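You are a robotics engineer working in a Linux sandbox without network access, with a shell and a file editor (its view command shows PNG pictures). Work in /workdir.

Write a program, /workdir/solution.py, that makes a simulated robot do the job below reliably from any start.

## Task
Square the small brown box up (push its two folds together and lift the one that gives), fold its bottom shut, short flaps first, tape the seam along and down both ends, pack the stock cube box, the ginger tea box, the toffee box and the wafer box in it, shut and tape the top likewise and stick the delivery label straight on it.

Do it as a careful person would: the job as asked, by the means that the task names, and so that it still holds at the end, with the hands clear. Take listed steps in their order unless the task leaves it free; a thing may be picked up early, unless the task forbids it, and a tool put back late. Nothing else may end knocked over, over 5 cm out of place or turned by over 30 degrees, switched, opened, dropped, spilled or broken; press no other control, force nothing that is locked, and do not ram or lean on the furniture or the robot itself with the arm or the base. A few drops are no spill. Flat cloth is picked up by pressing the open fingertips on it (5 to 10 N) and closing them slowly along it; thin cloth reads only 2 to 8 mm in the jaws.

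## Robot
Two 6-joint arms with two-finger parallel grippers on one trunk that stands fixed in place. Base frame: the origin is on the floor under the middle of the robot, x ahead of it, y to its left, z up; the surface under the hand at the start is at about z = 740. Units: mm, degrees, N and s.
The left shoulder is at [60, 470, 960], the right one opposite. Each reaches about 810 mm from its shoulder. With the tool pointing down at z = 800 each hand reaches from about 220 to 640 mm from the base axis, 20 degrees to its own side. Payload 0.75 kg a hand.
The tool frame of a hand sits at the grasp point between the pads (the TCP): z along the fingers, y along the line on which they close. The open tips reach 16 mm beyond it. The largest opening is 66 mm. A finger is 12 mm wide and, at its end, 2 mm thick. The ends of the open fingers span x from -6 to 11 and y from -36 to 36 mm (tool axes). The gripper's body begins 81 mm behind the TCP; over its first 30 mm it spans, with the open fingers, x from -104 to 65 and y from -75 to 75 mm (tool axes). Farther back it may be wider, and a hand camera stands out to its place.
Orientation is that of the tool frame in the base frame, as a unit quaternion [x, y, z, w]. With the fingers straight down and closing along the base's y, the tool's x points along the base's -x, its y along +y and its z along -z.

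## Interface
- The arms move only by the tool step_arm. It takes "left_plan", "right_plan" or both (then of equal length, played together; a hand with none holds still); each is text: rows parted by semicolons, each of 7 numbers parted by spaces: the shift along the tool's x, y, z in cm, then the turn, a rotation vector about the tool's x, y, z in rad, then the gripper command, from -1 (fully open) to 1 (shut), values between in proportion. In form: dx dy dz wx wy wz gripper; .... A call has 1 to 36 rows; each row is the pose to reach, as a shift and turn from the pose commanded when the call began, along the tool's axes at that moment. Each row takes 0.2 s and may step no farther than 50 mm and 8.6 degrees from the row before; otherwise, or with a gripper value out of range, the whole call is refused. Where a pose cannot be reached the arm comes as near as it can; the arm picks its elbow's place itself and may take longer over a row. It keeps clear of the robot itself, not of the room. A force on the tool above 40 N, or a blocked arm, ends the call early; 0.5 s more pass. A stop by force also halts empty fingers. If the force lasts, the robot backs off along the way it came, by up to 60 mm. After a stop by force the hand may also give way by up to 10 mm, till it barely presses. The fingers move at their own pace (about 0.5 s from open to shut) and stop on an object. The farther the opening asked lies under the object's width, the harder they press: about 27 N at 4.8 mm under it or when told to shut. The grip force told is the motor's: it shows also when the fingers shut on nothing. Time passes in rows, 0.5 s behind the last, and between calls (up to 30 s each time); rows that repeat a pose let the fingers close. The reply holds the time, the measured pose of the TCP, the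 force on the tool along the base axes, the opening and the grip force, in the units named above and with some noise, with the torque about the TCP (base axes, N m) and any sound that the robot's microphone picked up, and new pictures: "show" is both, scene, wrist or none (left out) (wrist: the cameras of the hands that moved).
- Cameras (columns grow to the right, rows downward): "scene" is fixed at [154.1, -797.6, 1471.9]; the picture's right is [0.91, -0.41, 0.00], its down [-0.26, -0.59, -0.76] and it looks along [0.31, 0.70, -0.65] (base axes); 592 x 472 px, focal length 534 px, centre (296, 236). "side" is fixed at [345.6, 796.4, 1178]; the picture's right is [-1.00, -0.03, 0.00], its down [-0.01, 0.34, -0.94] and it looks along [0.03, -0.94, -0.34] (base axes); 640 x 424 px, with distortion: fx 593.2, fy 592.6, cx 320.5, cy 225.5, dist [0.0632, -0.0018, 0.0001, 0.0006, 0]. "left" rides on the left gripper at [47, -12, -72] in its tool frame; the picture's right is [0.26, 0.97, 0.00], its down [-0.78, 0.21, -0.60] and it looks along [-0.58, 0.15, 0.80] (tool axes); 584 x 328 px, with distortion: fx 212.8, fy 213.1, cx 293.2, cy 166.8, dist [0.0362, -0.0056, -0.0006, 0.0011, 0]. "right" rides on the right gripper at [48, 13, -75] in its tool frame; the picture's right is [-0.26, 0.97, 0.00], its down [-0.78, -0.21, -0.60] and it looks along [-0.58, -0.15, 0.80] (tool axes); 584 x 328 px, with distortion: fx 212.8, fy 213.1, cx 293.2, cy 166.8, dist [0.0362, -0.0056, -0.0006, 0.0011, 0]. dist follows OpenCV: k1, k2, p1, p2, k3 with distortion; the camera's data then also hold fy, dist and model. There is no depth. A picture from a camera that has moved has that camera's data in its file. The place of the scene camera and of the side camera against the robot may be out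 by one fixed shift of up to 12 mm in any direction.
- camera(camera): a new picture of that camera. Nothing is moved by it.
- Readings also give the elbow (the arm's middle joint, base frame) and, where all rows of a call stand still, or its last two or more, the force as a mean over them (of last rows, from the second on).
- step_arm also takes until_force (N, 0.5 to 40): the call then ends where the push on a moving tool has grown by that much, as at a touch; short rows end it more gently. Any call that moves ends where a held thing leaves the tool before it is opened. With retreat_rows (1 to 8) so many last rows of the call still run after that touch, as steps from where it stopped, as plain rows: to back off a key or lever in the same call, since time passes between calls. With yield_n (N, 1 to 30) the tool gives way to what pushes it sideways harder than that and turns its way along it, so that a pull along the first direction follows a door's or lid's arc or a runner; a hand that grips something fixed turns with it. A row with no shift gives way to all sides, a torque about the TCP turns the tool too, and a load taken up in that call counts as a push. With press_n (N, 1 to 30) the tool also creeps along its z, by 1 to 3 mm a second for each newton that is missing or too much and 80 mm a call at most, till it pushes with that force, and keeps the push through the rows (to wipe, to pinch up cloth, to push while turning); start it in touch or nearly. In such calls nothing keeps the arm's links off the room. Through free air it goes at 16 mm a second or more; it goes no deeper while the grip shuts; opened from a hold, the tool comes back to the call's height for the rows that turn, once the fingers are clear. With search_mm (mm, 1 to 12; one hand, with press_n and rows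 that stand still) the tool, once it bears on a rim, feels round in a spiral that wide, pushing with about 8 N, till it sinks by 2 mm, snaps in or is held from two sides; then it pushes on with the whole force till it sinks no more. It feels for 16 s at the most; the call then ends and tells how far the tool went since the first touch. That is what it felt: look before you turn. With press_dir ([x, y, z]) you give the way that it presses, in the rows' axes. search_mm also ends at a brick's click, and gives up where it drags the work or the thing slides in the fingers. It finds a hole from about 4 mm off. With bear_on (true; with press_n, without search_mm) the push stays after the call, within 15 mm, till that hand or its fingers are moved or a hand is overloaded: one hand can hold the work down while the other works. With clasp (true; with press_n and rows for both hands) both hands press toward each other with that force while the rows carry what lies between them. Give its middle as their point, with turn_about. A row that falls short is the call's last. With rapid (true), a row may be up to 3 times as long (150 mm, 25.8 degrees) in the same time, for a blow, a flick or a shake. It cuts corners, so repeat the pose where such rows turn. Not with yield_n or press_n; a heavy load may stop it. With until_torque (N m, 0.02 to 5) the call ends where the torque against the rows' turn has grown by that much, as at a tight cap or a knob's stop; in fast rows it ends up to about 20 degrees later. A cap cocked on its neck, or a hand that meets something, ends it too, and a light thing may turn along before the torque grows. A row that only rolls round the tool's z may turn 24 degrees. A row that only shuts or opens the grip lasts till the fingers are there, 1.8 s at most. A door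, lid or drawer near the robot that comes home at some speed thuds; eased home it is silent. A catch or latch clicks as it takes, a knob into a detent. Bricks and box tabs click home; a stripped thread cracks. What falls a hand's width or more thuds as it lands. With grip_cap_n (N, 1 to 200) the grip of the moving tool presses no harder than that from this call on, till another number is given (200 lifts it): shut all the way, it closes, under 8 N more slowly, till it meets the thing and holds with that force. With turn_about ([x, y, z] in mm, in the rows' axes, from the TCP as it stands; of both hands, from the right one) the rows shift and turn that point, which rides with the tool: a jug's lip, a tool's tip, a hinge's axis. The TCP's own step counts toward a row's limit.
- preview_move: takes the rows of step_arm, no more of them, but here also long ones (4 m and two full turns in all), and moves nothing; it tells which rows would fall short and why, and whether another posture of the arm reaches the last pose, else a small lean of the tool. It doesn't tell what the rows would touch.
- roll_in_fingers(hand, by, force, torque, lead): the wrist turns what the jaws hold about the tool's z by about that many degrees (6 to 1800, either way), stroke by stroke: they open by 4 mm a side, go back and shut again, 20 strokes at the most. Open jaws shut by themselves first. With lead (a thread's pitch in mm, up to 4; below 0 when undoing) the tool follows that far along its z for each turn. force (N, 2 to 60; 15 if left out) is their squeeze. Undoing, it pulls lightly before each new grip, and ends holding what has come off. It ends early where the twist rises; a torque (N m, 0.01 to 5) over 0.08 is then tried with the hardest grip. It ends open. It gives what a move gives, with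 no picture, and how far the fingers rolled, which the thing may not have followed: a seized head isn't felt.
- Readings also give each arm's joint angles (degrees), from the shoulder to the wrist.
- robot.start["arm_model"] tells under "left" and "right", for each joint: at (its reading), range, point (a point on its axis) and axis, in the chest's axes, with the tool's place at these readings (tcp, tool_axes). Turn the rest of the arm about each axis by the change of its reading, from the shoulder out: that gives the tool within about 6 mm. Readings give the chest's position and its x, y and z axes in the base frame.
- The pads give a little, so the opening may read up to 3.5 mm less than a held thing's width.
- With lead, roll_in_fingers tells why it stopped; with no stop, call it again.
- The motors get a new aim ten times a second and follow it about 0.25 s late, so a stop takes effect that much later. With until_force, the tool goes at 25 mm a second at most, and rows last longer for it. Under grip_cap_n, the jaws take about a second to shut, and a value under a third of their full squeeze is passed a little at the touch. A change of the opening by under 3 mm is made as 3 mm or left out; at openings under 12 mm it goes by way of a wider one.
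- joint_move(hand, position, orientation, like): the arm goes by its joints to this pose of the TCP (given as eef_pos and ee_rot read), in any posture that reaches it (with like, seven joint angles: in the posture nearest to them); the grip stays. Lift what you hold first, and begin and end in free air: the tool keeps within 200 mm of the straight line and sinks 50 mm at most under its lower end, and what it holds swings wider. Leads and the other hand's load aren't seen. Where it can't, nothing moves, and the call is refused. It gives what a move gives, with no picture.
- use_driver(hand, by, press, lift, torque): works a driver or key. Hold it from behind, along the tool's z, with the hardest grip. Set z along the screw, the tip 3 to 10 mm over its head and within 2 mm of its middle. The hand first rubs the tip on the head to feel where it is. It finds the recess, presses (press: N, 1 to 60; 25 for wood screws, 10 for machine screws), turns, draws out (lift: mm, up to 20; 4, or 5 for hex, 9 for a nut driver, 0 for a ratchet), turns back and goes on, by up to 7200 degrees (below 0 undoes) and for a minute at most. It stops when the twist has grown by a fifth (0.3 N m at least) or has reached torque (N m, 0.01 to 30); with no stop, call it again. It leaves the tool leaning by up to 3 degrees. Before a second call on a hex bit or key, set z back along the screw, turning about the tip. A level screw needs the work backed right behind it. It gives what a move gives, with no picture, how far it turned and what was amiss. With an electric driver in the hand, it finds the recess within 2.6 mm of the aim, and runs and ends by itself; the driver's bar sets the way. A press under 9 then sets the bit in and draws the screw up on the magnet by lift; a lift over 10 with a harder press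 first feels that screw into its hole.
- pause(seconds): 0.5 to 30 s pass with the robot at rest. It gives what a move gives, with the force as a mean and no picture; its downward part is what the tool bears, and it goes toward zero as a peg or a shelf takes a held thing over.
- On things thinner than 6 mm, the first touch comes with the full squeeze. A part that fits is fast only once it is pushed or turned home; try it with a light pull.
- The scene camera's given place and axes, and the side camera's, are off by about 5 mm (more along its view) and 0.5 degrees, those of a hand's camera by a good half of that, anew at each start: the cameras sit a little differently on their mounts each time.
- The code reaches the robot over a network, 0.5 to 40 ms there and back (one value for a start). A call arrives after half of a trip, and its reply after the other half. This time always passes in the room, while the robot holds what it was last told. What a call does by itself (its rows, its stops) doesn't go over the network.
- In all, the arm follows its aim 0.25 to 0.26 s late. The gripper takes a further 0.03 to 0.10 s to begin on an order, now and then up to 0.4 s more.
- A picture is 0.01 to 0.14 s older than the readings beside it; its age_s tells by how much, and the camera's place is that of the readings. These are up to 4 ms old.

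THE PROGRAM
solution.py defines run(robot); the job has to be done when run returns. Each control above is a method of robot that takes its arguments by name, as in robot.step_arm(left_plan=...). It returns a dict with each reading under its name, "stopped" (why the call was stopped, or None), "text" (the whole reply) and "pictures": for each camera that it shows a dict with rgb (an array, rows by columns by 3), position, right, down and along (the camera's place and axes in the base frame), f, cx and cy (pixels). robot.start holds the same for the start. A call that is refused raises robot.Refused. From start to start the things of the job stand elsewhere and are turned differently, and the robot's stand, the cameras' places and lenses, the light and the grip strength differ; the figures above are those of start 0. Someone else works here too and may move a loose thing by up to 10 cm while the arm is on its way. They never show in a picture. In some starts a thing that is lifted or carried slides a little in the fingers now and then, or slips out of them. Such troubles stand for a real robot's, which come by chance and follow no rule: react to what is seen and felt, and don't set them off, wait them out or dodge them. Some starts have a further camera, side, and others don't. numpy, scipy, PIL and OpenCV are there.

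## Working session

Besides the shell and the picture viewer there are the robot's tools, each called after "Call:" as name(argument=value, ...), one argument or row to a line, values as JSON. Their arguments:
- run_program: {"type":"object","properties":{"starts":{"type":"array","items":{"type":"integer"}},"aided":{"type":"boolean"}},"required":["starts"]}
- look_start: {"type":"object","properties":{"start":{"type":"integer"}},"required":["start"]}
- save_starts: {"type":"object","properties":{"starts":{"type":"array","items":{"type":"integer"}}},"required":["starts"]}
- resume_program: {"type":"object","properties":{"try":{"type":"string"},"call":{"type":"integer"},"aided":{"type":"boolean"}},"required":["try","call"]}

Start 0 reads:
clock: 0.0
left_eef_pos: [341.7, 91.6, 974.7]
left_ee_rot: [0.001, 1.0, 0.006, -0.004]
left_contact_force: [-0.6, 0.1, -0.3]
left_wrist_torque: [-0.01, 0.02, -0.02]
left_width: 66.0
left_grasp_force: 0.0
left_joint angles: [53.3, 24.1, 0.0, 72.6, 0.0, 84.1, 53.2]
left_elbow: [166.1, 328.0, 1208.9]
right_eef_pos: [347.9, -232.1, 1063.4]
right_ee_rot: [-0.001, 1.0, -0.004, -0.005]
right_contact_force: [0.5, -0.5, 0.6]
right_wrist_torque: [0.0, 0.03, 0.01]
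right_width: 66.0
right_grasp_force: 0.1
right_joint angles: [39.6, 3.2, 0.0, 85.5, 0.1, 92.1, 39.5]
right_elbow: [119.0, -421.1, 1255.9]
chest position: [-0.1, -0.1, 960.0]
chest axes: [[1.0, -0.0002, 0.0], [0.0002, 1.0, 0.0], [0.0, 0.0, 1.0]]
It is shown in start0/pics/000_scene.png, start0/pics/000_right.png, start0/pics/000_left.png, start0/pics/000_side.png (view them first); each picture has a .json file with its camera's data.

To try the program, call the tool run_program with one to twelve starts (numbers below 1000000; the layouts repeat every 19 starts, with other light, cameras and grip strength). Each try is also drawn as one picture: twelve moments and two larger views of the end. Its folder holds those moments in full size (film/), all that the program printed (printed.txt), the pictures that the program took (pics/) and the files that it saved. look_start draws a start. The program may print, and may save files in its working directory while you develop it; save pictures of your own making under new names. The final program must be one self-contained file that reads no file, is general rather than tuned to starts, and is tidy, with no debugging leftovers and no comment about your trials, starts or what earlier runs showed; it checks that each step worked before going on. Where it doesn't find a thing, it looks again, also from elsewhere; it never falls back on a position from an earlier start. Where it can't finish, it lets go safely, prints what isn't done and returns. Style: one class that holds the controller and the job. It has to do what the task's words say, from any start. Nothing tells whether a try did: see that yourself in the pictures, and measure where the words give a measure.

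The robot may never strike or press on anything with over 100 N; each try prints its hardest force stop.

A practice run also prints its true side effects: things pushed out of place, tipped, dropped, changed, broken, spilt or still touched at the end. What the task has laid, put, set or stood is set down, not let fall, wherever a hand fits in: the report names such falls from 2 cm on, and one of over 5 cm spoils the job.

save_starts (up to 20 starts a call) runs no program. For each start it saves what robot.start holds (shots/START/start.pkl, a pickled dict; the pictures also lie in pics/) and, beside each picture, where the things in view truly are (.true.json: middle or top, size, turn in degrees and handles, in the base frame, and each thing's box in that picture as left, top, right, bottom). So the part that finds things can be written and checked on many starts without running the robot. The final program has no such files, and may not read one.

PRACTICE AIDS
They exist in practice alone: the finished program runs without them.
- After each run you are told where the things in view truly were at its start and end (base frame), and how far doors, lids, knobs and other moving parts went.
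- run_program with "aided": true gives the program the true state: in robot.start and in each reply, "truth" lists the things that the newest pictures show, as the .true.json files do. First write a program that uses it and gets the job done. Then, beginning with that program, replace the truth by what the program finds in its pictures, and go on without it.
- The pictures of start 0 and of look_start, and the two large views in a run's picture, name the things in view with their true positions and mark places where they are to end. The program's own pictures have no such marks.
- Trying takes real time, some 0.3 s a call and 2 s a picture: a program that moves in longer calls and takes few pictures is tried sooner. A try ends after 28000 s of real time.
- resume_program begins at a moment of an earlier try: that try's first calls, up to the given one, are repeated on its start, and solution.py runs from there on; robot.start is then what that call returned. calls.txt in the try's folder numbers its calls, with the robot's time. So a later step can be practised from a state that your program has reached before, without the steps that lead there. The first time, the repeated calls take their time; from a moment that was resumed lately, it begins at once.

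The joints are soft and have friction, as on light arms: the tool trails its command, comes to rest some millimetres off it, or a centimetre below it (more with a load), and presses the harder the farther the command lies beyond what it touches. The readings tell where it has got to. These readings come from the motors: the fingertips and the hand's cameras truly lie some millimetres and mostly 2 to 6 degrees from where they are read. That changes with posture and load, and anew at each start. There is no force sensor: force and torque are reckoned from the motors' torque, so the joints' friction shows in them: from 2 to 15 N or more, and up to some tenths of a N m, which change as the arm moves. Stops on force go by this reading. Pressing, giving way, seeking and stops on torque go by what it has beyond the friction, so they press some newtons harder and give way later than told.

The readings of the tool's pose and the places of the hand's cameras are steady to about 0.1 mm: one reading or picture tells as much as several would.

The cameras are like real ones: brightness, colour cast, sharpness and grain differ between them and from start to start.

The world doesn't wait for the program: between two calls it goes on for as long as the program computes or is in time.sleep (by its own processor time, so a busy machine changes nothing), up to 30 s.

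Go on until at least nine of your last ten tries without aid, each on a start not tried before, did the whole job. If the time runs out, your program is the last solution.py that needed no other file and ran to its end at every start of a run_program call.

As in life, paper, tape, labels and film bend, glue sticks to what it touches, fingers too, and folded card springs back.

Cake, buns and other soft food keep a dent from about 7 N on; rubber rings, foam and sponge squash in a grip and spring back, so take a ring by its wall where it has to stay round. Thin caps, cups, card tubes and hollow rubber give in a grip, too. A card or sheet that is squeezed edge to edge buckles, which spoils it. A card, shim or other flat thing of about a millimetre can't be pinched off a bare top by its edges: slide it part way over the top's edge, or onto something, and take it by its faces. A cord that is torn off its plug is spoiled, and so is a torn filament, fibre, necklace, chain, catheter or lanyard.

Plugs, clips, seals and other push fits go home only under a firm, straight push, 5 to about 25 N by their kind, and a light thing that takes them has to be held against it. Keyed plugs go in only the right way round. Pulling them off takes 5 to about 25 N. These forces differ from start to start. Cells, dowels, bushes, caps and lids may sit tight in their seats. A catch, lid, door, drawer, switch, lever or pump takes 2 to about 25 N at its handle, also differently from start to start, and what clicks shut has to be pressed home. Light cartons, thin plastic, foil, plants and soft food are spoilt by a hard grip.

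```bash
cd /workdir && ls -laR . | head -50 && for f in start0/pics/*.json; do echo $f; cat $f; echo; done; nproc; free -g; python3 -V
```

```text
.:
total 16
drwxr-xr-x  4 agent agent 4096 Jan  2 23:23 .
drwxr-xr-x 22 root  root  4096 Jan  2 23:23 ..
drwxr-xr-x  2 agent agent 4096 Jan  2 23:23 pics
drwxr-xr-x  3 agent agent 4096 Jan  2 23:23 start0

./pics:
total 8
drwxr-xr-x 2 agent agent 4096 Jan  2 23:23 .
drwxr-xr-x 4 agent agent 4096 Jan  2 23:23 ..

./start0:
total 12
drwxr-xr-x 3 agent agent 4096 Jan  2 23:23 .
drwxr-xr-x 4 agent agent 4096 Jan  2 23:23 ..
drwxr-xr-x 2 agent agent 4096 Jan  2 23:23 pics

./start0/pics:
total 1412
drwxr-xr-x 2 agent agent   4096 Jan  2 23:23 .
drwxr-xr-x 3 agent agent   4096 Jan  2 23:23 ..
-rw-r--r-- 1 agent agent    274 Jan  1  1970 000_left.json
-rw-r--r-- 1 agent agent 255751 Jan  1  1970 000_left.png
-rw-r--r-- 1 agent agent    278 Jan  1  1970 000_right.json
-rw-r--r-- 1 agent agent 289389 Jan  1  1970 000_right.png
-rw-r--r-- 1 agent agent    196 Jan  1  1970 000_scene.json
-rw-r--r-- 1 agent agent 465323 Jan  1  1970 000_scene.png
-rw-r--r-- 1 agent agent    273 Jan  1  1970 000_side.json
-rw-r--r-- 1 agent agent 404046 Jan  1  1970 000_side.png
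start0/pics/000_left.json
{"position": [297.3, 77.3, 1047.8], "right": [-0.2552, 0.9668, 0.0126], "down": [0.7817, 0.1987, 0.5913], "along": [0.5691, 0.1607, -0.8064], "f": 212.8, "cx": 293.2, "cy": 166.8, "fy": 213.1, "dist": [0.0362, -0.0056, -0.0006, 0.0011, 0], "model": "radial", "age_s": 0.021}
start0/pics/000_right.json
{"position": [299.0, -218.6, 1139.1], "right": [0.2541, 0.9671, -0.0114], "down": [0.7824, -0.1986, 0.5903], "along": [0.5686, -0.1589, -0.8072], "f": 212.8, "cx": 293.2, "cy": 166.8, "fy": 213.1, "dist": [0.0362, -0.0056, -0.0006, 0.0011, 0], "model": "radial", "age_s": 0.039}
start0/pics/000_scene.json
{"position": [154.1, -797.6, 1471.9], "right": [0.9142, -0.4052, 0.0], "down": [-0.2628, -0.5928, -0.7613], "along": [0.3085, 0.696, -0.6484], "f": 534.5, "cx": 296.0, "cy": 236.0, "age_s": 0.082}
start0/pics/000_side.json
{"position": [345.6, 796.4, 1178.0], "right": [-0.9994, -0.0336, 0.0], "down": [-0.0116, 0.3436, -0.939], "along": [0.0316, -0.9385, -0.3438], "f": 593.2, "cx": 320.5, "cy": 225.5, "fy": 592.6, "dist": [0.0632, -0.0018, 0.0001, 0.0006, 0], "model": "radial", "age_s": 0.08}
2
               total        used        free      shared  buff/cache   available
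Mem:               3           0           3           0           0           3
Swap:              0           0           0
Python 3.13.15
```

View /workdir/start0/pics/000_scene.png

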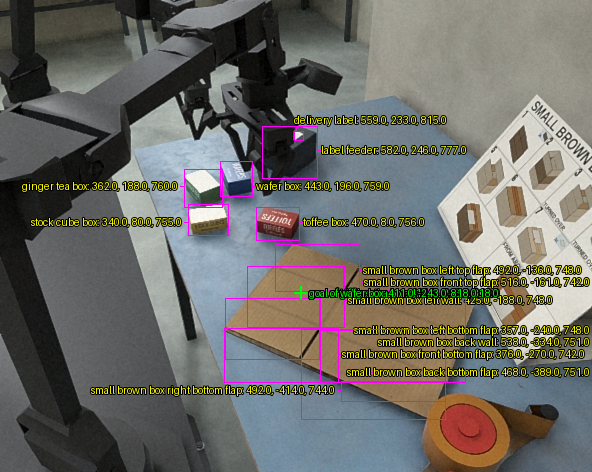

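View /workdir/start0/pics/000_right.png

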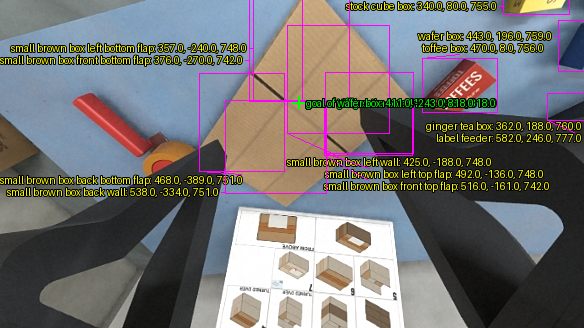

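View /workdir/start0/pics/000_left.png

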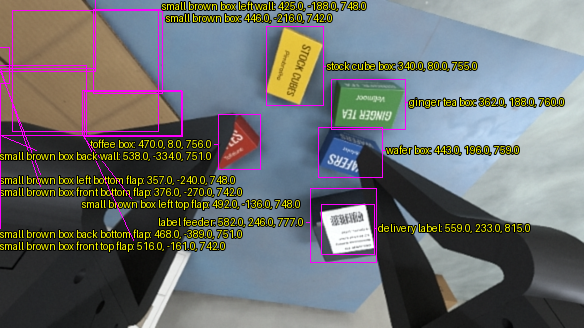

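View /workdir/start0/pics/000_side.png

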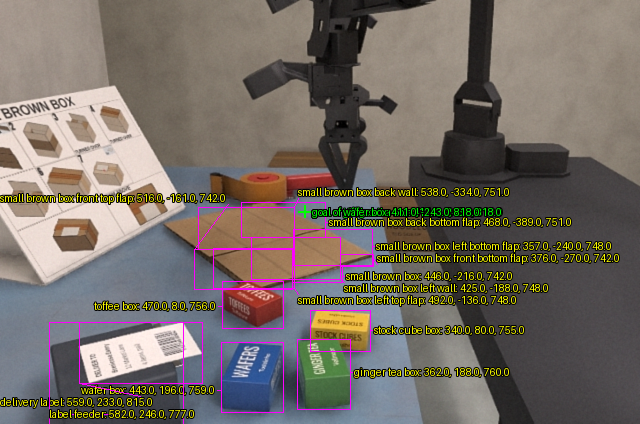

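Call:
save_starts(
  starts=[0,1,2,3,4,5,6,7,8,9,10,11,12,13,14,15,16,17,18,19],
)

```text
shots/0: start.pkl, pics/000_scene.true.json, pics/000_right.true.json, pics/000_left.true.json, pics/000_side.true.json
shots/1: start.pkl, pics/000_scene.true.json, pics/000_right.true.json, pics/000_left.true.json, pics/000_side.true.json
shots/2: start.pkl, pics/000_scene.true.json, pics/000_right.true.json, pics/000_left.true.json, pics/000_side.true.json
shots/3: start.pkl, pics/000_scene.true.json, pics/000_right.true.json, pics/000_left.true.json, pics/000_side.true.json
shots/4: start.pkl, pics/000_scene.true.json, pics/000_right.true.json, pics/000_left.true.json, pics/000_side.true.json
shots/5: start.pkl, pics/000_scene.true.json, pics/000_right.true.json, pics/000_left.true.json, pics/000_side.true.json
shots/6: start.pkl, pics/000_scene.true.json, pics/000_right.true.json, pics/000_left.true.json, pics/000_side.true.json
shots/7: start.pkl, pics/000_scene.true.json, pics/000_right.true.json, pics/000_left.true.json, pics/000_side.true.json
shots/8: start.pkl, pics/000_scene.true.json, pics/000_right.true.json, pics/000_left.true.json, pics/000_side.true.json
shots/9: start.pkl, pics/000_scene.true.json, pics/000_right.true.json, pics/000_left.true.json, pics/000_side.true.json
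shots/10: start.pkl, pics/000_scene.true.json, pics/000_right.true.json, pics/000_left.true.json, pics/000_side.true.json
shots/11: start.pkl, pics/000_scene.true.json, pics/000_right.true.json, pics/000_left.true.json, pics/000_side.true.json
shots/12: start.pkl, pics/000_scene.true.json, pics/000_right.true.json, pics/000_left.true.json, pics/000_side.true.json
shots/13: start.pkl, pics/000_scene.true.json, pics/000_right.true.json, pics/000_left.true.json, pics/000_side.true.json
shots/14: start.pkl, pics/000_scene.true.json, pics/000_right.true.json, pics/000_left.true.json, pics/000_side.true.json
shots/15: start.pkl, pics/000_scene.true.json, pics/000_right.true.json, pics/000_left.true.json, pics/000_side.true.json
shots/16: start.pkl, pics/000_scene.true.json, pics/000_right.true.json, pics/000_left.true.json, pics/000_side.true.json
shots/17: start.pkl, pics/000_scene.true.json, pics/000_right.true.json, pics/000_left.true.json, pics/000_side.true.json
shots/18: start.pkl, pics/000_scene.true.json, pics/000_right.true.json, pics/000_left.true.json, pics/000_side.true.json
shots/19: start.pkl, pics/000_scene.true.json, pics/000_right.true.json, pics/000_left.true.json, pics/000_side.true.json
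```

```bash
cd /workdir && ls -R shots/0 && cat shots/0/pics/000_scene.true.json && python3 -c "
import pickle
d=pickle.load(open('shots/0/start.pkl','rb'))
for k,v in d.items():
    if k=='pictures':
        for c,p in v.items(): print(c,{a:(b if a!='rgb' else b.shape) for a,b in p.items()})
    else: print(k,repr(v))
"; pip list 2>/dev/null
```

```text
shots/0:
pics
start.pkl

shots/0/pics:
000_left.json
000_left.png
000_left.true.json
000_right.json
000_right.png
000_right.true.json
000_scene.json
000_scene.png
000_scene.true.json
000_side.json
000_side.png
000_side.true.json
{"time_s": 0.0, "things": [{"name": "small brown box", "centre": [446.0, -216.0, 742.0], "size": [220.0, 101.0, 4.0], "yaw": -52.0, "tilt": 0, "foot_top_z": [740.0, 743.0]}, {"name": "stock cube box", "centre": [340.0, 80.0, 755.0], "size": [75.0, 48.0, 30.0], "yaw": -7.0, "tilt": 0, "foot_top_z": [740.0, 770.0], "box": [188, 204, 228, 235]}, {"name": "small brown box inside", "top": [411.0, -243.0, 818.0], "size": [208.0, 138.0], "yaw": -52.0}, {"name": "ginger tea box", "centre": [362.0, 188.0, 760.0], "size": [80.0, 52.0, 40.0], "yaw": -79.0, "tilt": 0, "foot_top_z": [740.0, 780.0], "box": [184, 169, 222, 207]}, {"name": "toffee box", "centre": [470.0, 8.0, 756.0], "size": [78.0, 50.0, 32.0], "yaw": 137.0, "tilt": 0, "foot_top_z": [740.0, 772.0], "box": [256, 207, 299, 240]}, {"name": "wafer box", "centre": [443.0, 196.0, 759.0], "size": [80.0, 54.0, 38.0], "yaw": -95.0, "tilt": 0, "foot_top_z": [740.0, 778.0], "box": [220, 161, 252, 196]}, {"name": "delivery label", "centre": [559.0, 233.0, 815.0], "size": [76.0, 114.0, 0.0], "yaw": -60.0, "tilt": 0, "foot_top_z": [814.0, 816.0], "box": [294, 131, 303, 140]}, {"name": "small brown box left bottom flap", "centre": [357.0, -240.0, 748.0], "handles":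 [[349.0, -277.0, 749.0]], "moves": "turns", "axis": [0.61, -0.79, 0.03], "pivot": [388.0, -217.0, 748.0], "now": 0.0, "shut_open": [90.0, 0.0], "box": [225, 298, 319, 359]}, {"name": "small brown box front bottom flap", "centre": [376.0, -270.0, 742.0], "handles": [[331.0, -260.0, 742.0]], "moves": "turns", "axis": [-0.61, 0.79, 0.0], "pivot": [406.0, -247.0, 742.0], "now": 0.0, "shut_open": [90.0, 0.0], "box": [224, 328, 338, 382]}, {"name": "small brown box left wall", "centre": [425.0, -188.0, 748.0], "moves": "turns", "axis": [-0.79, -0.61, 0.0], "pivot": [471.0, -247.0, 749.0], "now": 2.0, "shut_open": [90.0, 0.0], "box": [247, 266, 344, 327]}, {"name": "small brown box left top flap", "centre": [492.0, -136.0, 748.0], "handles": [[515.0, -118.0, 748.0]], "moves": "turns", "axis": [-0.61, 0.79, -0.03], "pivot": [461.0, -159.0, 748.0], "now": 0.0, "shut_open": [90.0, 0.0], "box": [275, 244, 359, 291]}, {"name": "label feeder", "centre": [582.0, 246.0, 777.0], "size": [120.0, 118.0, 75.0], "yaw": -60.0, "tilt": 0, "foot_top_z": [740.0, 815.0], "box": [262, 126, 317, 178]}, {"name": "small brown box back bottom flap", "centre": [468.0, -389.0, 751.0], "handles": [[466.0, -435.0, 751.0]], "moves": "turns", "axis": [0.61, -0.79, 0.0], "pivot": [498.0, -365.0, 751.0], "now": 0.0, "shut_open": [90.0, 0.0], "box": [301, 329, 445, 419]}, {"name": "small brown box front top flap", "centre": [516.0, -161.0, 742.0], "handles": [[540.0, -143.0, 742.0]], "moves": "turns", "axis": [0.61, -0.79, 0.0], "pivot": [486.0, -185.0, 742.0], "now": 0.0, "shut_open": [90.0, 0.0], "box": [343, 267, 361, 291]}, {"name": "small brown box back wall", "centre": [538.0, -334.0, 751.0], "moves": "turns", "axis": [-0.79, -0.61, 0.0], "pivot": [605.0, -421.0, 749.0], "now": 178.0, "shut_open": [90.0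, 0.0], "box": [320, 290, 465, 382]}, {"name": "small brown box right bottom flap", "centre": [492.0, -414.0, 744.0], "handles": [[454.0, -413.0, 744.0]], "moves": "turns", "axis": [-0.61, 0.79, -0.03], "pivot": [523.0, -391.0, 744.0], "now": -0.0, "shut_open": [90.0, 0.0], "box": [341, 381, 445, 401]}]}stopped None
text 'clock: 0.0\nleft_eef_pos: [341.7, 91.6, 974.7]\nleft_ee_rot: [0.001, 1.0, 0.006, -0.004]\nleft_contact_force: [-0.6, 0.1, -0.3]\nleft_wrist_torque: [-0.01, 0.02, -0.02]\nleft_width: 66.0\nleft_grasp_force: 0.0\nleft_joint angles: [53.3, 24.1, 0.0, 72.6, 0.0, 84.1, 53.2]\nleft_elbow: [166.1, 328.0, 1208.9]\nright_eef_pos: [347.9, -232.1, 1063.4]\nright_ee_rot: [-0.001, 1.0, -0.004, -0.005]\nright_contact_force: [0.5, -0.5, 0.6]\nright_wrist_torque: [0.0, 0.03, 0.01]\nright_width: 66.0\nright_grasp_force: 0.1\nright_joint angles: [39.6, 3.2, 0.0, 85.5, 0.1, 92.1, 39.5]\nright_elbow: [119.0, -421.1, 1255.9]\nchest position: [-0.1, -0.1, 960.0]\nchest axes: [[1.0, -0.0002, 0.0], [0.0002, 1.0, 0.0], [0.0, 0.0, 1.0]]'
clock 0.0
left_eef_pos [341.7, 91.6, 974.7]
left_ee_rot [0.001, 1.0, 0.006, -0.004]
left_contact_force [-0.6, 0.1, -0.3]
left_wrist_torque [-0.01, 0.02, -0.02]
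left_width 66.0
left_grasp_force 0.0
left_joint angles [53.3, 24.1, 0.0, 72.6, 0.0, 84.1, 53.2]
left_elbow [166.1, 328.0, 1208.9]
right_eef_pos [347.9, -232.1, 1063.4]
right_ee_rot [-0.001, 1.0, -0.004, -0.005]
right_contact_force [0.5, -0.5, 0.6]
right_wrist_torque [0.0, 0.03, 0.01]
right_width 66.0
right_grasp_force 0.1
right_joint angles [39.6, 3.2, 0.0, 85.5, 0.1, 92.1, 39.5]
right_elbow [119.0, -421.1, 1255.9]
chest position [-0.1, -0.1, 960.0]
chest axes [[1.0, -0.0002, 0.0], [0.0002, 1.0, 0.0], [0.0, 0.0, 1.0]]
scene {'position': array([ 154.1, -797.6, 1471.9]), 'right': array([ 0.9142, -0.4052,  0.    ]), 'down': array([-0.2628, -0.5928, -0.7613]), 'along': array([ 0.3085,  0.696 , -0.6484]), 'f': 534.5, 'cx': 296.0, 'cy': 236.0, 'age_s': 0.082, 'rgb': (472, 592, 3)}
right {'position': array([ 299. , -218.6, 1139.1]), 'right': array([ 0.2541,  0.9671, -0.0114]), 'down': array([ 0.7824, -0.1986,  0.5903]), 'along': array([ 0.5686, -0.1589, -0.8072]), 'f': 212.8, 'cx': 293.2, 'cy': 166.8, 'fy': 213.1, 'dist': array([ 0.0362, -0.0056, -0.0006,  0.0011,  0.    ]), 'model': 'radial', 'age_s': 0.039, 'rgb': (328, 584, 3)}
left {'position': array([ 297.3,   77.3, 1047.8]), 'right': array([-0.2552,  0.9668,  0.0126]), 'down': array([0.7817, 0.1987, 0.5913]), 'along': array([ 0.5691,  0.1607, -0.8064]), 'f': 212.8, 'cx': 293.2, 'cy': 166.8, 'fy': 213.1, 'dist': array([ 0.0362, -0.0056, -0.0006,  0.0011,  0.    ]), 'model': 'radial', 'age_s': 0.021, 'rgb': (328, 584, 3)}
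side {'position': array([ 345.6,  796.4, 1178. ]), 'right': array([-0.9994, -0.0336,  0.    ]), 'down': array([-0.0116,  0.3436, -0.939 ]), 'along': array([ 0.0316, -0.9385, -0.3438]), 'f': 593.2, 'cx': 320.5, 'cy': 225.5, 'fy': 592.6, 'dist': array([ 0.0632, -0.0018,  0.0001,  0.0006,  0.    ]), 'model': 'radial', 'age_s': 0.08, 'rgb': (424, 640, 3)}
arm_model {'left': {'at': [53.32, 24.12, 0.0, 72.61, 0.04, 84.15, 53.2], 'range': [[-175.0, 175.0], [-104.0, 70.0], [0.0, 0.0], [2.0, 178.0], [-175.0, 175.0], [-105.0, 126.0], [-175.0, 175.0]], 'point': [[60.0, 470.0, -48.1], [60.0, 470.0, 0.0], [60.0, 470.0, 0.0], [165.7, 328.1, 249.5], [284.4, 168.8, 226.0], [343.7, 89.2, 214.3], [342.7, 90.4, 109.6]], 'axis': [[0.0, 0.0, -1.0], [0.8019, 0.5974, 0.0], [0.0, 0.0, 0.0], [0.8019, 0.5974, 0.0], [-0.5933, 0.7964, 0.1172], [0.8019, 0.5975, -0.0006], [0.0096, -0.0119, 0.9999]], 'slides': [False, False, False, False, False, False, False], 'tcp': [341.9, 91.5, 14.6], 'tool_axes': [[-1.0, 0.0011, 0.0088], [0.0012, 0.9999, 0.0119], [-0.0088, 0.0119, -0.9999]]}, 'right': {'at': [39.57, 3.21, 0.0, 85.47, 0.05, 92.08, 39.46], 'range': [[-175.0, 175.0], [-104.0, 70.0], [0.0, 0.0], [2.0, 178.0], [-175.0, 175.0], [-105.0, 126.0], [-175.0, 175.0]], 'point': [[60.0, -470.0, -48.0], [60.0, -470.0, 0.0], [60.0, -470.0, 0.0], [118.8, -421.4, 296.2], [272.9, -294.0, 300.8], [350.0, -230.3, 303.1], [348.8, -231.2, 198.4]], 'axis': [[0.0, 0.0, 1.0], [-0.6371, 0.7708, 0.0], [0.0, 0.0, 0.0], [-0.6371, 0.7708, 0.0], [0.7706, 0.6369, 0.0231], [-0.6371, 0.7708, 0.0009], [-0.0108, -0.0078, -0.9999]], 'slides': [False, False, False, False, False, False, False], 'tcp': [347.9, -231.9, 103.4], 'tool_axes': [[-0.9999, -0.0012, 0.01], [-0.0013, 1.0, -0.0078], [-0.01, -0.0078, -0.9999]]}}
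```

```bash
cd /workdir && python3 -c "
import sys
for m in ['numpy','scipy','PIL','cv2','mujoco','matplotlib','torch','sklearn','numba','skimage']:
    try:
        print(m, __import__(m).__version__)
    except Exception as e: print(m,'no')
"; which gcc g++ clang cc; mkdir -p tools view; cat > tools/mont.py <<'E'
import sys,pickle,numpy as np,cv2
def mont(ims,cols,out,scale=1.0,labels=None):
    h=max(i.shape[0] for i in ims);w=max(i.shape[1] for i in ims)
    rows=(len(ims)+cols-1)//cols
    M=np.zeros((rows*h,cols*w,3),np.uint8)
    for k,i in enumerate(ims):
        i=i.copy()
        if labels: cv2.putText(i,str(labels[k]),(5,20),0,0.6,(0,255,255),2)
        M[k//cols*h:k//cols*h+i.shape[0],k%cols*w:k%cols*w+i.shape[1]]=i
    if scale!=1: M=cv2.resize(M,None,fx=scale,fy=scale,interpolation=cv2.INTER_AREA if scale<1 else cv2.INTER_CUBIC)
    cv2.imwrite(out,M)
if __name__=='__main__':
    out=sys.argv[1];cols=int(sys.argv[2]);sc=float(sys.argv[3]);fs=sys.argv[4:]
    mont([cv2.imread(f) for f in fs],cols,out,sc,[f.split('/')[-1][:-4] if 'shots' not in f else f.split('/')[1] for f in fs])
E
python3 tools/mont.py view/s1.png 3 1 shots/{0,1,2,3,4,5,6,7,8}/pics/000_scene.png; python3 tools/mont.py view/s2.png 4 0.85 shots/{9,10,11,12,13,14,15,16,17,18,19}/pics/000_scene.png
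python3 - <<'E'
import json,pickle
for s in range(20):
    T={}
    for c in ['scene','right','left','side']:
        for t in json.load(open(f'shots/{s}/pics/000_{c}.true.json'))['things']: T[t['name']]=t
    d=pickle.load(open(f'shots/{s}/start.pkl','rb'))
    print('---',s,d['chest position'],d['chest axes'][0],d['left_eef_pos'],d['right_eef_pos'],d['pictures']['scene']['position'], d['arm_model']['left']['point'][1])
    print('; '.join(f"{n[:11]} {[int(x) for x in t.get('centre',t.get('top'))]} {[int(x) for x in t['size']]} {t['yaw']:.0f}" for n,t in T.items() if 'size' in t))
E
```

```text
numpy 2.3.5
scipy 1.16.1
PIL 12.3.0
cv2 4.12.0
mujoco 3.10.0
matplotlib no
torch no
sklearn no
numba no
skimage no
--- 0 [-0.1, -0.1, 960.0] [1.0, -0.0002, 0.0] [341.7, 91.6, 974.7] [347.9, -232.1, 1063.4] [ 154.1 -797.6 1471.9] [60.0, 470.0, 0.0]
small brown [446, -216, 742] [220, 101, 4] -52; stock cube  [340, 80, 755] [75, 48, 30] -7; small brown [411, -243, 818] [208, 138] -52; ginger tea  [362, 188, 760] [80, 52, 40] -79; toffee box [470, 8, 756] [78, 50, 32] 137; wafer box [443, 196, 759] [80, 54, 38] -95; delivery la [559, 233, 815] [76, 114, 0] -60; label feede [582, 246, 777] [120, 118, 75] -60
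--- 1 [-0.0, 0.1, 960.0] [1.0, -0.0002, 0.0] [372.7, 189.8, 1004.3] [381.9, -167.8, 978.1] [ 191.7 -774.7 1410.9] [60.0, 470.0, 0.0]
stock cube  [301, 81, 755] [75, 48, 30] 11; small brown [327, -147, 818] [208, 138] -64; ginger tea  [289, 215, 760] [80, 52, 40] 27; toffee box [429, 60, 756] [78, 50, 32] 164; wafer box [425, 203, 759] [80, 54, 38] 168; delivery la [573, 167, 815] [76, 114, 0] -78
--- 2 [-0.1, -0.1, 960.0] [1.0, -0.0002, 0.0] [344.3, 83.4, 975.0] [366.0, -202.4, 1000.1] [ -251.8 -1211.7  2020.2] [60.0, 470.0, 0.0]
small brown [386, -202, 742] [220, 101, 4] -112; stock cube  [398, -23, 755] [75, 48, 30] -160; small brown [344, -186, 818] [208, 138] -112; ginger tea  [384, 144, 760] [80, 52, 40] -175; toffee box [347, 271, 756] [78, 50, 32] 96; wafer box [610, -57, 759] [80, 54, 38] -71; delivery la [572, 94, 815] [76, 114, 0] -84
--- 3 [-0.0, -0.0, 959.9] [1.0, -0.0002, 0.0] [268.7, 110.1, 1066.8] [381.5, -171.9, 987.9] [ 406.4 -733.6 1492.6] [60.0, 470.0, 0.0]
small brown [356, -117, 742] [220, 101, 4] -97; stock cube  [529, 57, 755] [75, 48, 30] 93; small brown [312, -111, 818] [208, 138] -97; ginger tea  [285, 196, 760] [80, 52, 40] 4; toffee box [396, 128, 756] [78, 50, 32] -12; wafer box [391, 269, 759] [80, 54, 38] -67; delivery la [520, 202, 815] [76, 114, 0] -76
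--- 4 [-0.1, -0.0, 960.0] [1.0, 0.0, 0.0] [325.6, 139.1, 995.4] [385.6, -160.8, 972.5] [ 808.2  225.  1635.3] [60.0, 470.0, 0.0]
small brown [401, -155, 742] [220, 101, 4] -88; stock cube  [257, 144, 755] [75, 48, 30] -22; small brown [356, -157, 818] [208, 138] -88; ginger tea  [259, 260, 760] [80, 52, 40] 14; toffee box [431, 62, 756] [78, 50, 32] 32; wafer box [412, 204, 759] [80, 54, 38] -18; delivery la [546, 127, 815] [76, 114, 0] -71; label feede [570, 135, 777] [120, 118, 75] -71
--- 5 [0.0, 0.1, 959.8] [1.0, -0.0002, 0.0] [326.5, 137.8, 992.1] [316.9, -157.5, 1057.5] [-402.2  838.  2112.7] [60.0, 470.0, 0.0]
small brown [322, -156, 742] [220, 101, 4] -75; stock cube  [264, 54, 755] [75, 48, 30] -14; small brown [279, -168, 818] [208, 138] -75; ginger tea  [252, 188, 760] [80, 52, 40] -7; toffee box [401, 119, 756] [78, 50, 32] 4; wafer box [391, 267, 759] [80, 54, 38] -93; delivery la [526, 86, 815] [76, 114, 0] -72; label feede [551, 94, 777] [120, 118, 75] -72
--- 6 [-0.1, -0.0, 959.9] [1.0, -0.0002, 0.0] [341.2, 96.4, 993.9] [306.1, -178.5, 1074.3] [ 209.4  620.4 1437.3] [60.0, 470.0, 0.0]
small brown [356, -196, 742] [220, 101, 4] -115; stock cube  [252, 14, 755] [75, 48, 30] 0; small brown [316, -177, 818] [208, 138] -115; ginger tea  [346, 242, 760] [80, 52, 40] 15; toffee box [355, -10, 756] [78, 50, 32] -8; wafer box [325, 135, 759] [80, 54, 38] 126; delivery la [493, 44, 815] [76, 114, 0] -73; label feede [518, 51, 777] [120, 118, 75] -73
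--- 7 [0.3, 0.1, 960.0] [1.0, -0.0002, 0.0] [338.9, 103.5, 973.2] [331.2, -125.8, 1036.4] [ 175.1 1025.2 1564.4] [60.0, 470.0, 0.0]
small brown [319, -153, 742] [220, 101, 4] -80; stock cube  [330, 60, 755] [75, 48, 30] -93; small brown [275, -161, 818] [208, 138] -80; ginger tea  [304, 259, 760] [80, 52, 40] 74; toffee box [448, 64, 756] [78, 50, 32] -40; wafer box [456, 219, 759] [80, 54, 38] 21; delivery la [598, 136, 815] [76, 114, 0] -113; label feede [622, 126, 777] [120, 118, 75] -113
--- 8 [-0.1, -0.0, 960.0] [1.0, 0.0, 0.0] [333.6, 119.1, 992.4] [262.4, -124.0, 1078.8] [ 123.6 -744.4 1518.7] [60.0, 470.0, 0.0]
small brown [414, -150, 742] [220, 101, 4] -74; stock cube  [296, 34, 755] [75, 48, 30] 16; small brown [371, -163, 818] [208, 138] -74; ginger tea  [241, 159, 760] [80, 52, 40] -3; toffee box [415, 35, 756] [78, 50, 32] -84; wafer box [404, 218, 759] [80, 54, 38] 154; delivery la [540, 58, 815] [76, 114, 0] -55; label feede [561, 73, 777] [120, 118, 75] -55
--- 9 [0.2, 0.1, 960.0] [1.0, 0.0, 0.0] [363.6, 206.9, 986.5] [330.5, -126.9, 1007.7] [ 178.  -672.3 1555.7] [60.0, 470.0, 0.0]
small brown [405, -105, 742] [220, 101, 4] -84; stock cube  [408, 68, 755] [75, 48, 30] 171; small brown [360, -110, 818] [208, 138] -84; ginger tea  [328, 271, 760] [80, 52, 40] 85; toffee box [442, 170, 756] [78, 50, 32] 96; wafer box [589, 260, 759] [80, 54, 38] -172; delivery la [610, 132, 815] [76, 114, 0] -111
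--- 10 [-0.1, 0.1, 960.0] [1.0, -0.0002, 0.0] [345.2, 77.8, 994.0] [345.3, -235.4, 972.3] [ 164.1 -822.3 1329.3] [60.0, 470.0, 0.0]
small brown [375, -153, 742] [220, 101, 4] -73; stock cube  [352, 87, 755] [75, 48, 30] -107; small brown [332, -166, 818] [208, 138] -73; ginger tea  [336, 238, 760] [80, 52, 40] -14; toffee box [447, 103, 756] [78, 50, 32] 51; wafer box [561, -25, 759] [80, 54, 38] -152; delivery la [570, 118, 815] [76, 114, 0] -63
--- 11 [-0.0, 0.1, 959.9] [1.0, 0.0, 0.0] [455.7, 295.5, 970.3] [332.1, -123.1, 1017.2] [ -45.7  406.9 1623.6] [60.0, 470.0, 0.0]
small brown [399, -94, 742] [220, 101, 4] -107; stock cube  [231, 85, 755] [75, 48, 30] 1; small brown [356, -81, 818] [208, 138] -107; ginger tea  [359, 99, 760] [80, 52, 40] 164; toffee box [330, 294, 756] [78, 50, 32] -62; wafer box [295, 193, 759] [80, 54, 38] -5; delivery la [482, 155, 815] [76, 114, 0] -61; label feede [505, 167, 777] [120, 118, 75] -61
--- 12 [0.2, 0.2, 960.1] [1.0, -0.0002, 0.0] [333.8, 118.2, 1040.8] [366.6, -201.9, 1026.0] [ 115.9 -689.  1428.5] [60.0, 470.0, 0.0]
small brown [375, -162, 742] [220, 101, 4] -86; stock cube  [292, -3, 755] [75, 48, 30] 175; small brown [331, -165, 818] [208, 138] -86; ginger tea  [338, 165, 760] [80, 52, 40] -4; toffee box [424, 55, 756] [78, 50, 32] 36; wafer box [282, 277, 759] [80, 54, 38] 164; delivery la [543, 120, 815] [76, 114, 0] -65
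--- 13 [0.0, -0.1, 960.0] [1.0, 0.0, 0.0] [380.8, 642.4, 1042.6] [388.8, -329.5, 995.4] [-299.1  410.7 1772.1] [60.0, 470.0, 0.0]
stock cube  [299, -30, 755] [75, 48, 30] -13; small brown [371, -223, 818] [208, 138] -106; ginger tea  [273, 90, 760] [80, 52, 40] 53; toffee box [449, -18, 756] [78, 50, 32] 66; wafer box [518, 146, 759] [80, 54, 38] -11; delivery la [596, 19, 815] [76, 114, 0] -91
--- 14 [-0.0, 0.0, 960.1] [1.0, -0.0002, 0.0] [420.8, 272.9, 1021.8] [279.7, -76.1, 1068.5] [ 138.2 -928.1 1708.3] [60.0, 470.0, 0.0]
small brown [390, -75, 742] [220, 101, 4] -90; stock cube  [315, 94, 755] [75, 48, 30] -118; small brown [345, -75, 818] [208, 138] -90; ginger tea  [398, 232, 760] [80, 52, 40] 8; toffee box [455, 147, 756] [78, 50, 32] -86; wafer box [436, 321, 759] [80, 54, 38] 7; delivery la [545, 180, 815] [76, 114, 0] -90; label feede [571, 180, 777] [120, 118, 75] -90
--- 15 [-0.1, 0.0, 960.1] [1.0, -0.0002, 0.0] [343.7, 85.0, 1009.2] [409.8, -355.2, 1048.8] [  186.6 -1079.8  1794.5] [60.0, 470.0, 0.0]
stock cube  [253, 12, 755] [75, 48, 30] 117; small brown [227, -202, 818] [208, 138] -76; ginger tea  [280, 212, 760] [80, 52, 40] -116; toffee box [389, -7, 756] [78, 50, 32] -14; wafer box [370, 105, 759] [80, 54, 38] -82; delivery la [529, -11, 815] [76, 114, 0] -86; label feede [555, -9, 777] [120, 118, 75] -86; red tape gu [414, -553, 769] [307, 125, 58] 21
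--- 16 [-0.0, -0.0, 960.0] [1.0, 0.0, 0.0] [346.0, 74.1, 1008.7] [371.6, -264.5, 1047.5] [ 400.5 -701.3 1610. ] [60.0, 470.0, 0.0]
small brown [385, -172, 742] [220, 101, 4] -81; stock cube  [573, -47, 755] [75, 48, 30] -34; small brown [341, -179, 818] [208, 138] -81; ginger tea  [416, 98, 760] [80, 52, 40] -3; toffee box [485, 173, 756] [78, 50, 32] -11; wafer box [441, 8, 759] [80, 54, 38] 174; delivery la [642, 94, 815] [76, 114, 0] -89
--- 17 [-0.0, 0.0, 960.1] [1.0, -0.0002, 0.0] [336.9, 108.4, 975.0] [326.1, -136.4, 1022.5] [ 309.3 -787.4 1425.7] [60.0, 470.0, 0.0]
small brown [460, -143, 742] [220, 101, 4] -124; stock cube  [283, -21, 755] [75, 48, 30] 27; small brown [423, -118, 818] [208, 138] -124; ginger tea  [271, 144, 760] [80, 52, 40] -119; toffee box [459, 93, 756] [78, 50, 32] 177; wafer box [428, 205, 759] [80, 54, 38] 154; delivery la [566, 138, 815] [76, 114, 0] -107; label feede [590, 130, 777] [120, 118, 75] -107
--- 18 [0.1, 0.2, 960.0] [1.0, -0.0002, 0.0] [341.3, 94.8, 984.8] [378.3, -179.2, 989.3] [ 831.4  327.6 1662.3] [60.0, 470.0, 0.0]
small brown [397, -169, 742] [220, 101, 4] -91; stock cube  [330, 8, 755] [75, 48, 30] -89; small brown [353, -168, 818] [208, 138] -91; ginger tea  [351, 223, 760] [80, 52, 40] -37; toffee box [477, 22, 756] [78, 50, 32] 29; wafer box [470, 142, 759] [80, 54, 38] 71; delivery la [614, 124, 815] [76, 114, 0] -114
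--- 19 [0.0, -0.1, 960.0] [1.0, -0.0002, 0.0] [275.1, 92.4, 1077.6] [306.6, -176.8, 1077.4] [ 564.6  642.8 1484.5] [60.0, 470.0, 0.0]
small brown [446, -216, 742] [220, 101, 4] -52; stock cube  [340, 80, 755] [75, 48, 30] -7; small brown [411, -243, 818] [208, 138] -52; ginger tea  [362, 188, 760] [80, 52, 40] -79; toffee box [470, 8, 756] [78, 50, 32] 137; wafer box [443, 196, 759] [80, 54, 38] -95; delivery la [559, 233, 815] [76, 114, 0] -60which: no gcc in (/usr/local/sbin:/usr/local/bin:/usr/sbin:/usr/bin:/sbin:/bin)
which: no g++ in (/usr/local/sbin:/usr/local/bin:/usr/sbin:/usr/bin:/sbin:/bin)
which: no clang in (/usr/local/sbin:/usr/local/bin:/usr/sbin:/usr/bin:/sbin:/bin)
which: no cc in (/usr/local/sbin:/usr/local/bin:/usr/sbin:/usr/bin:/sbin:/bin)
```

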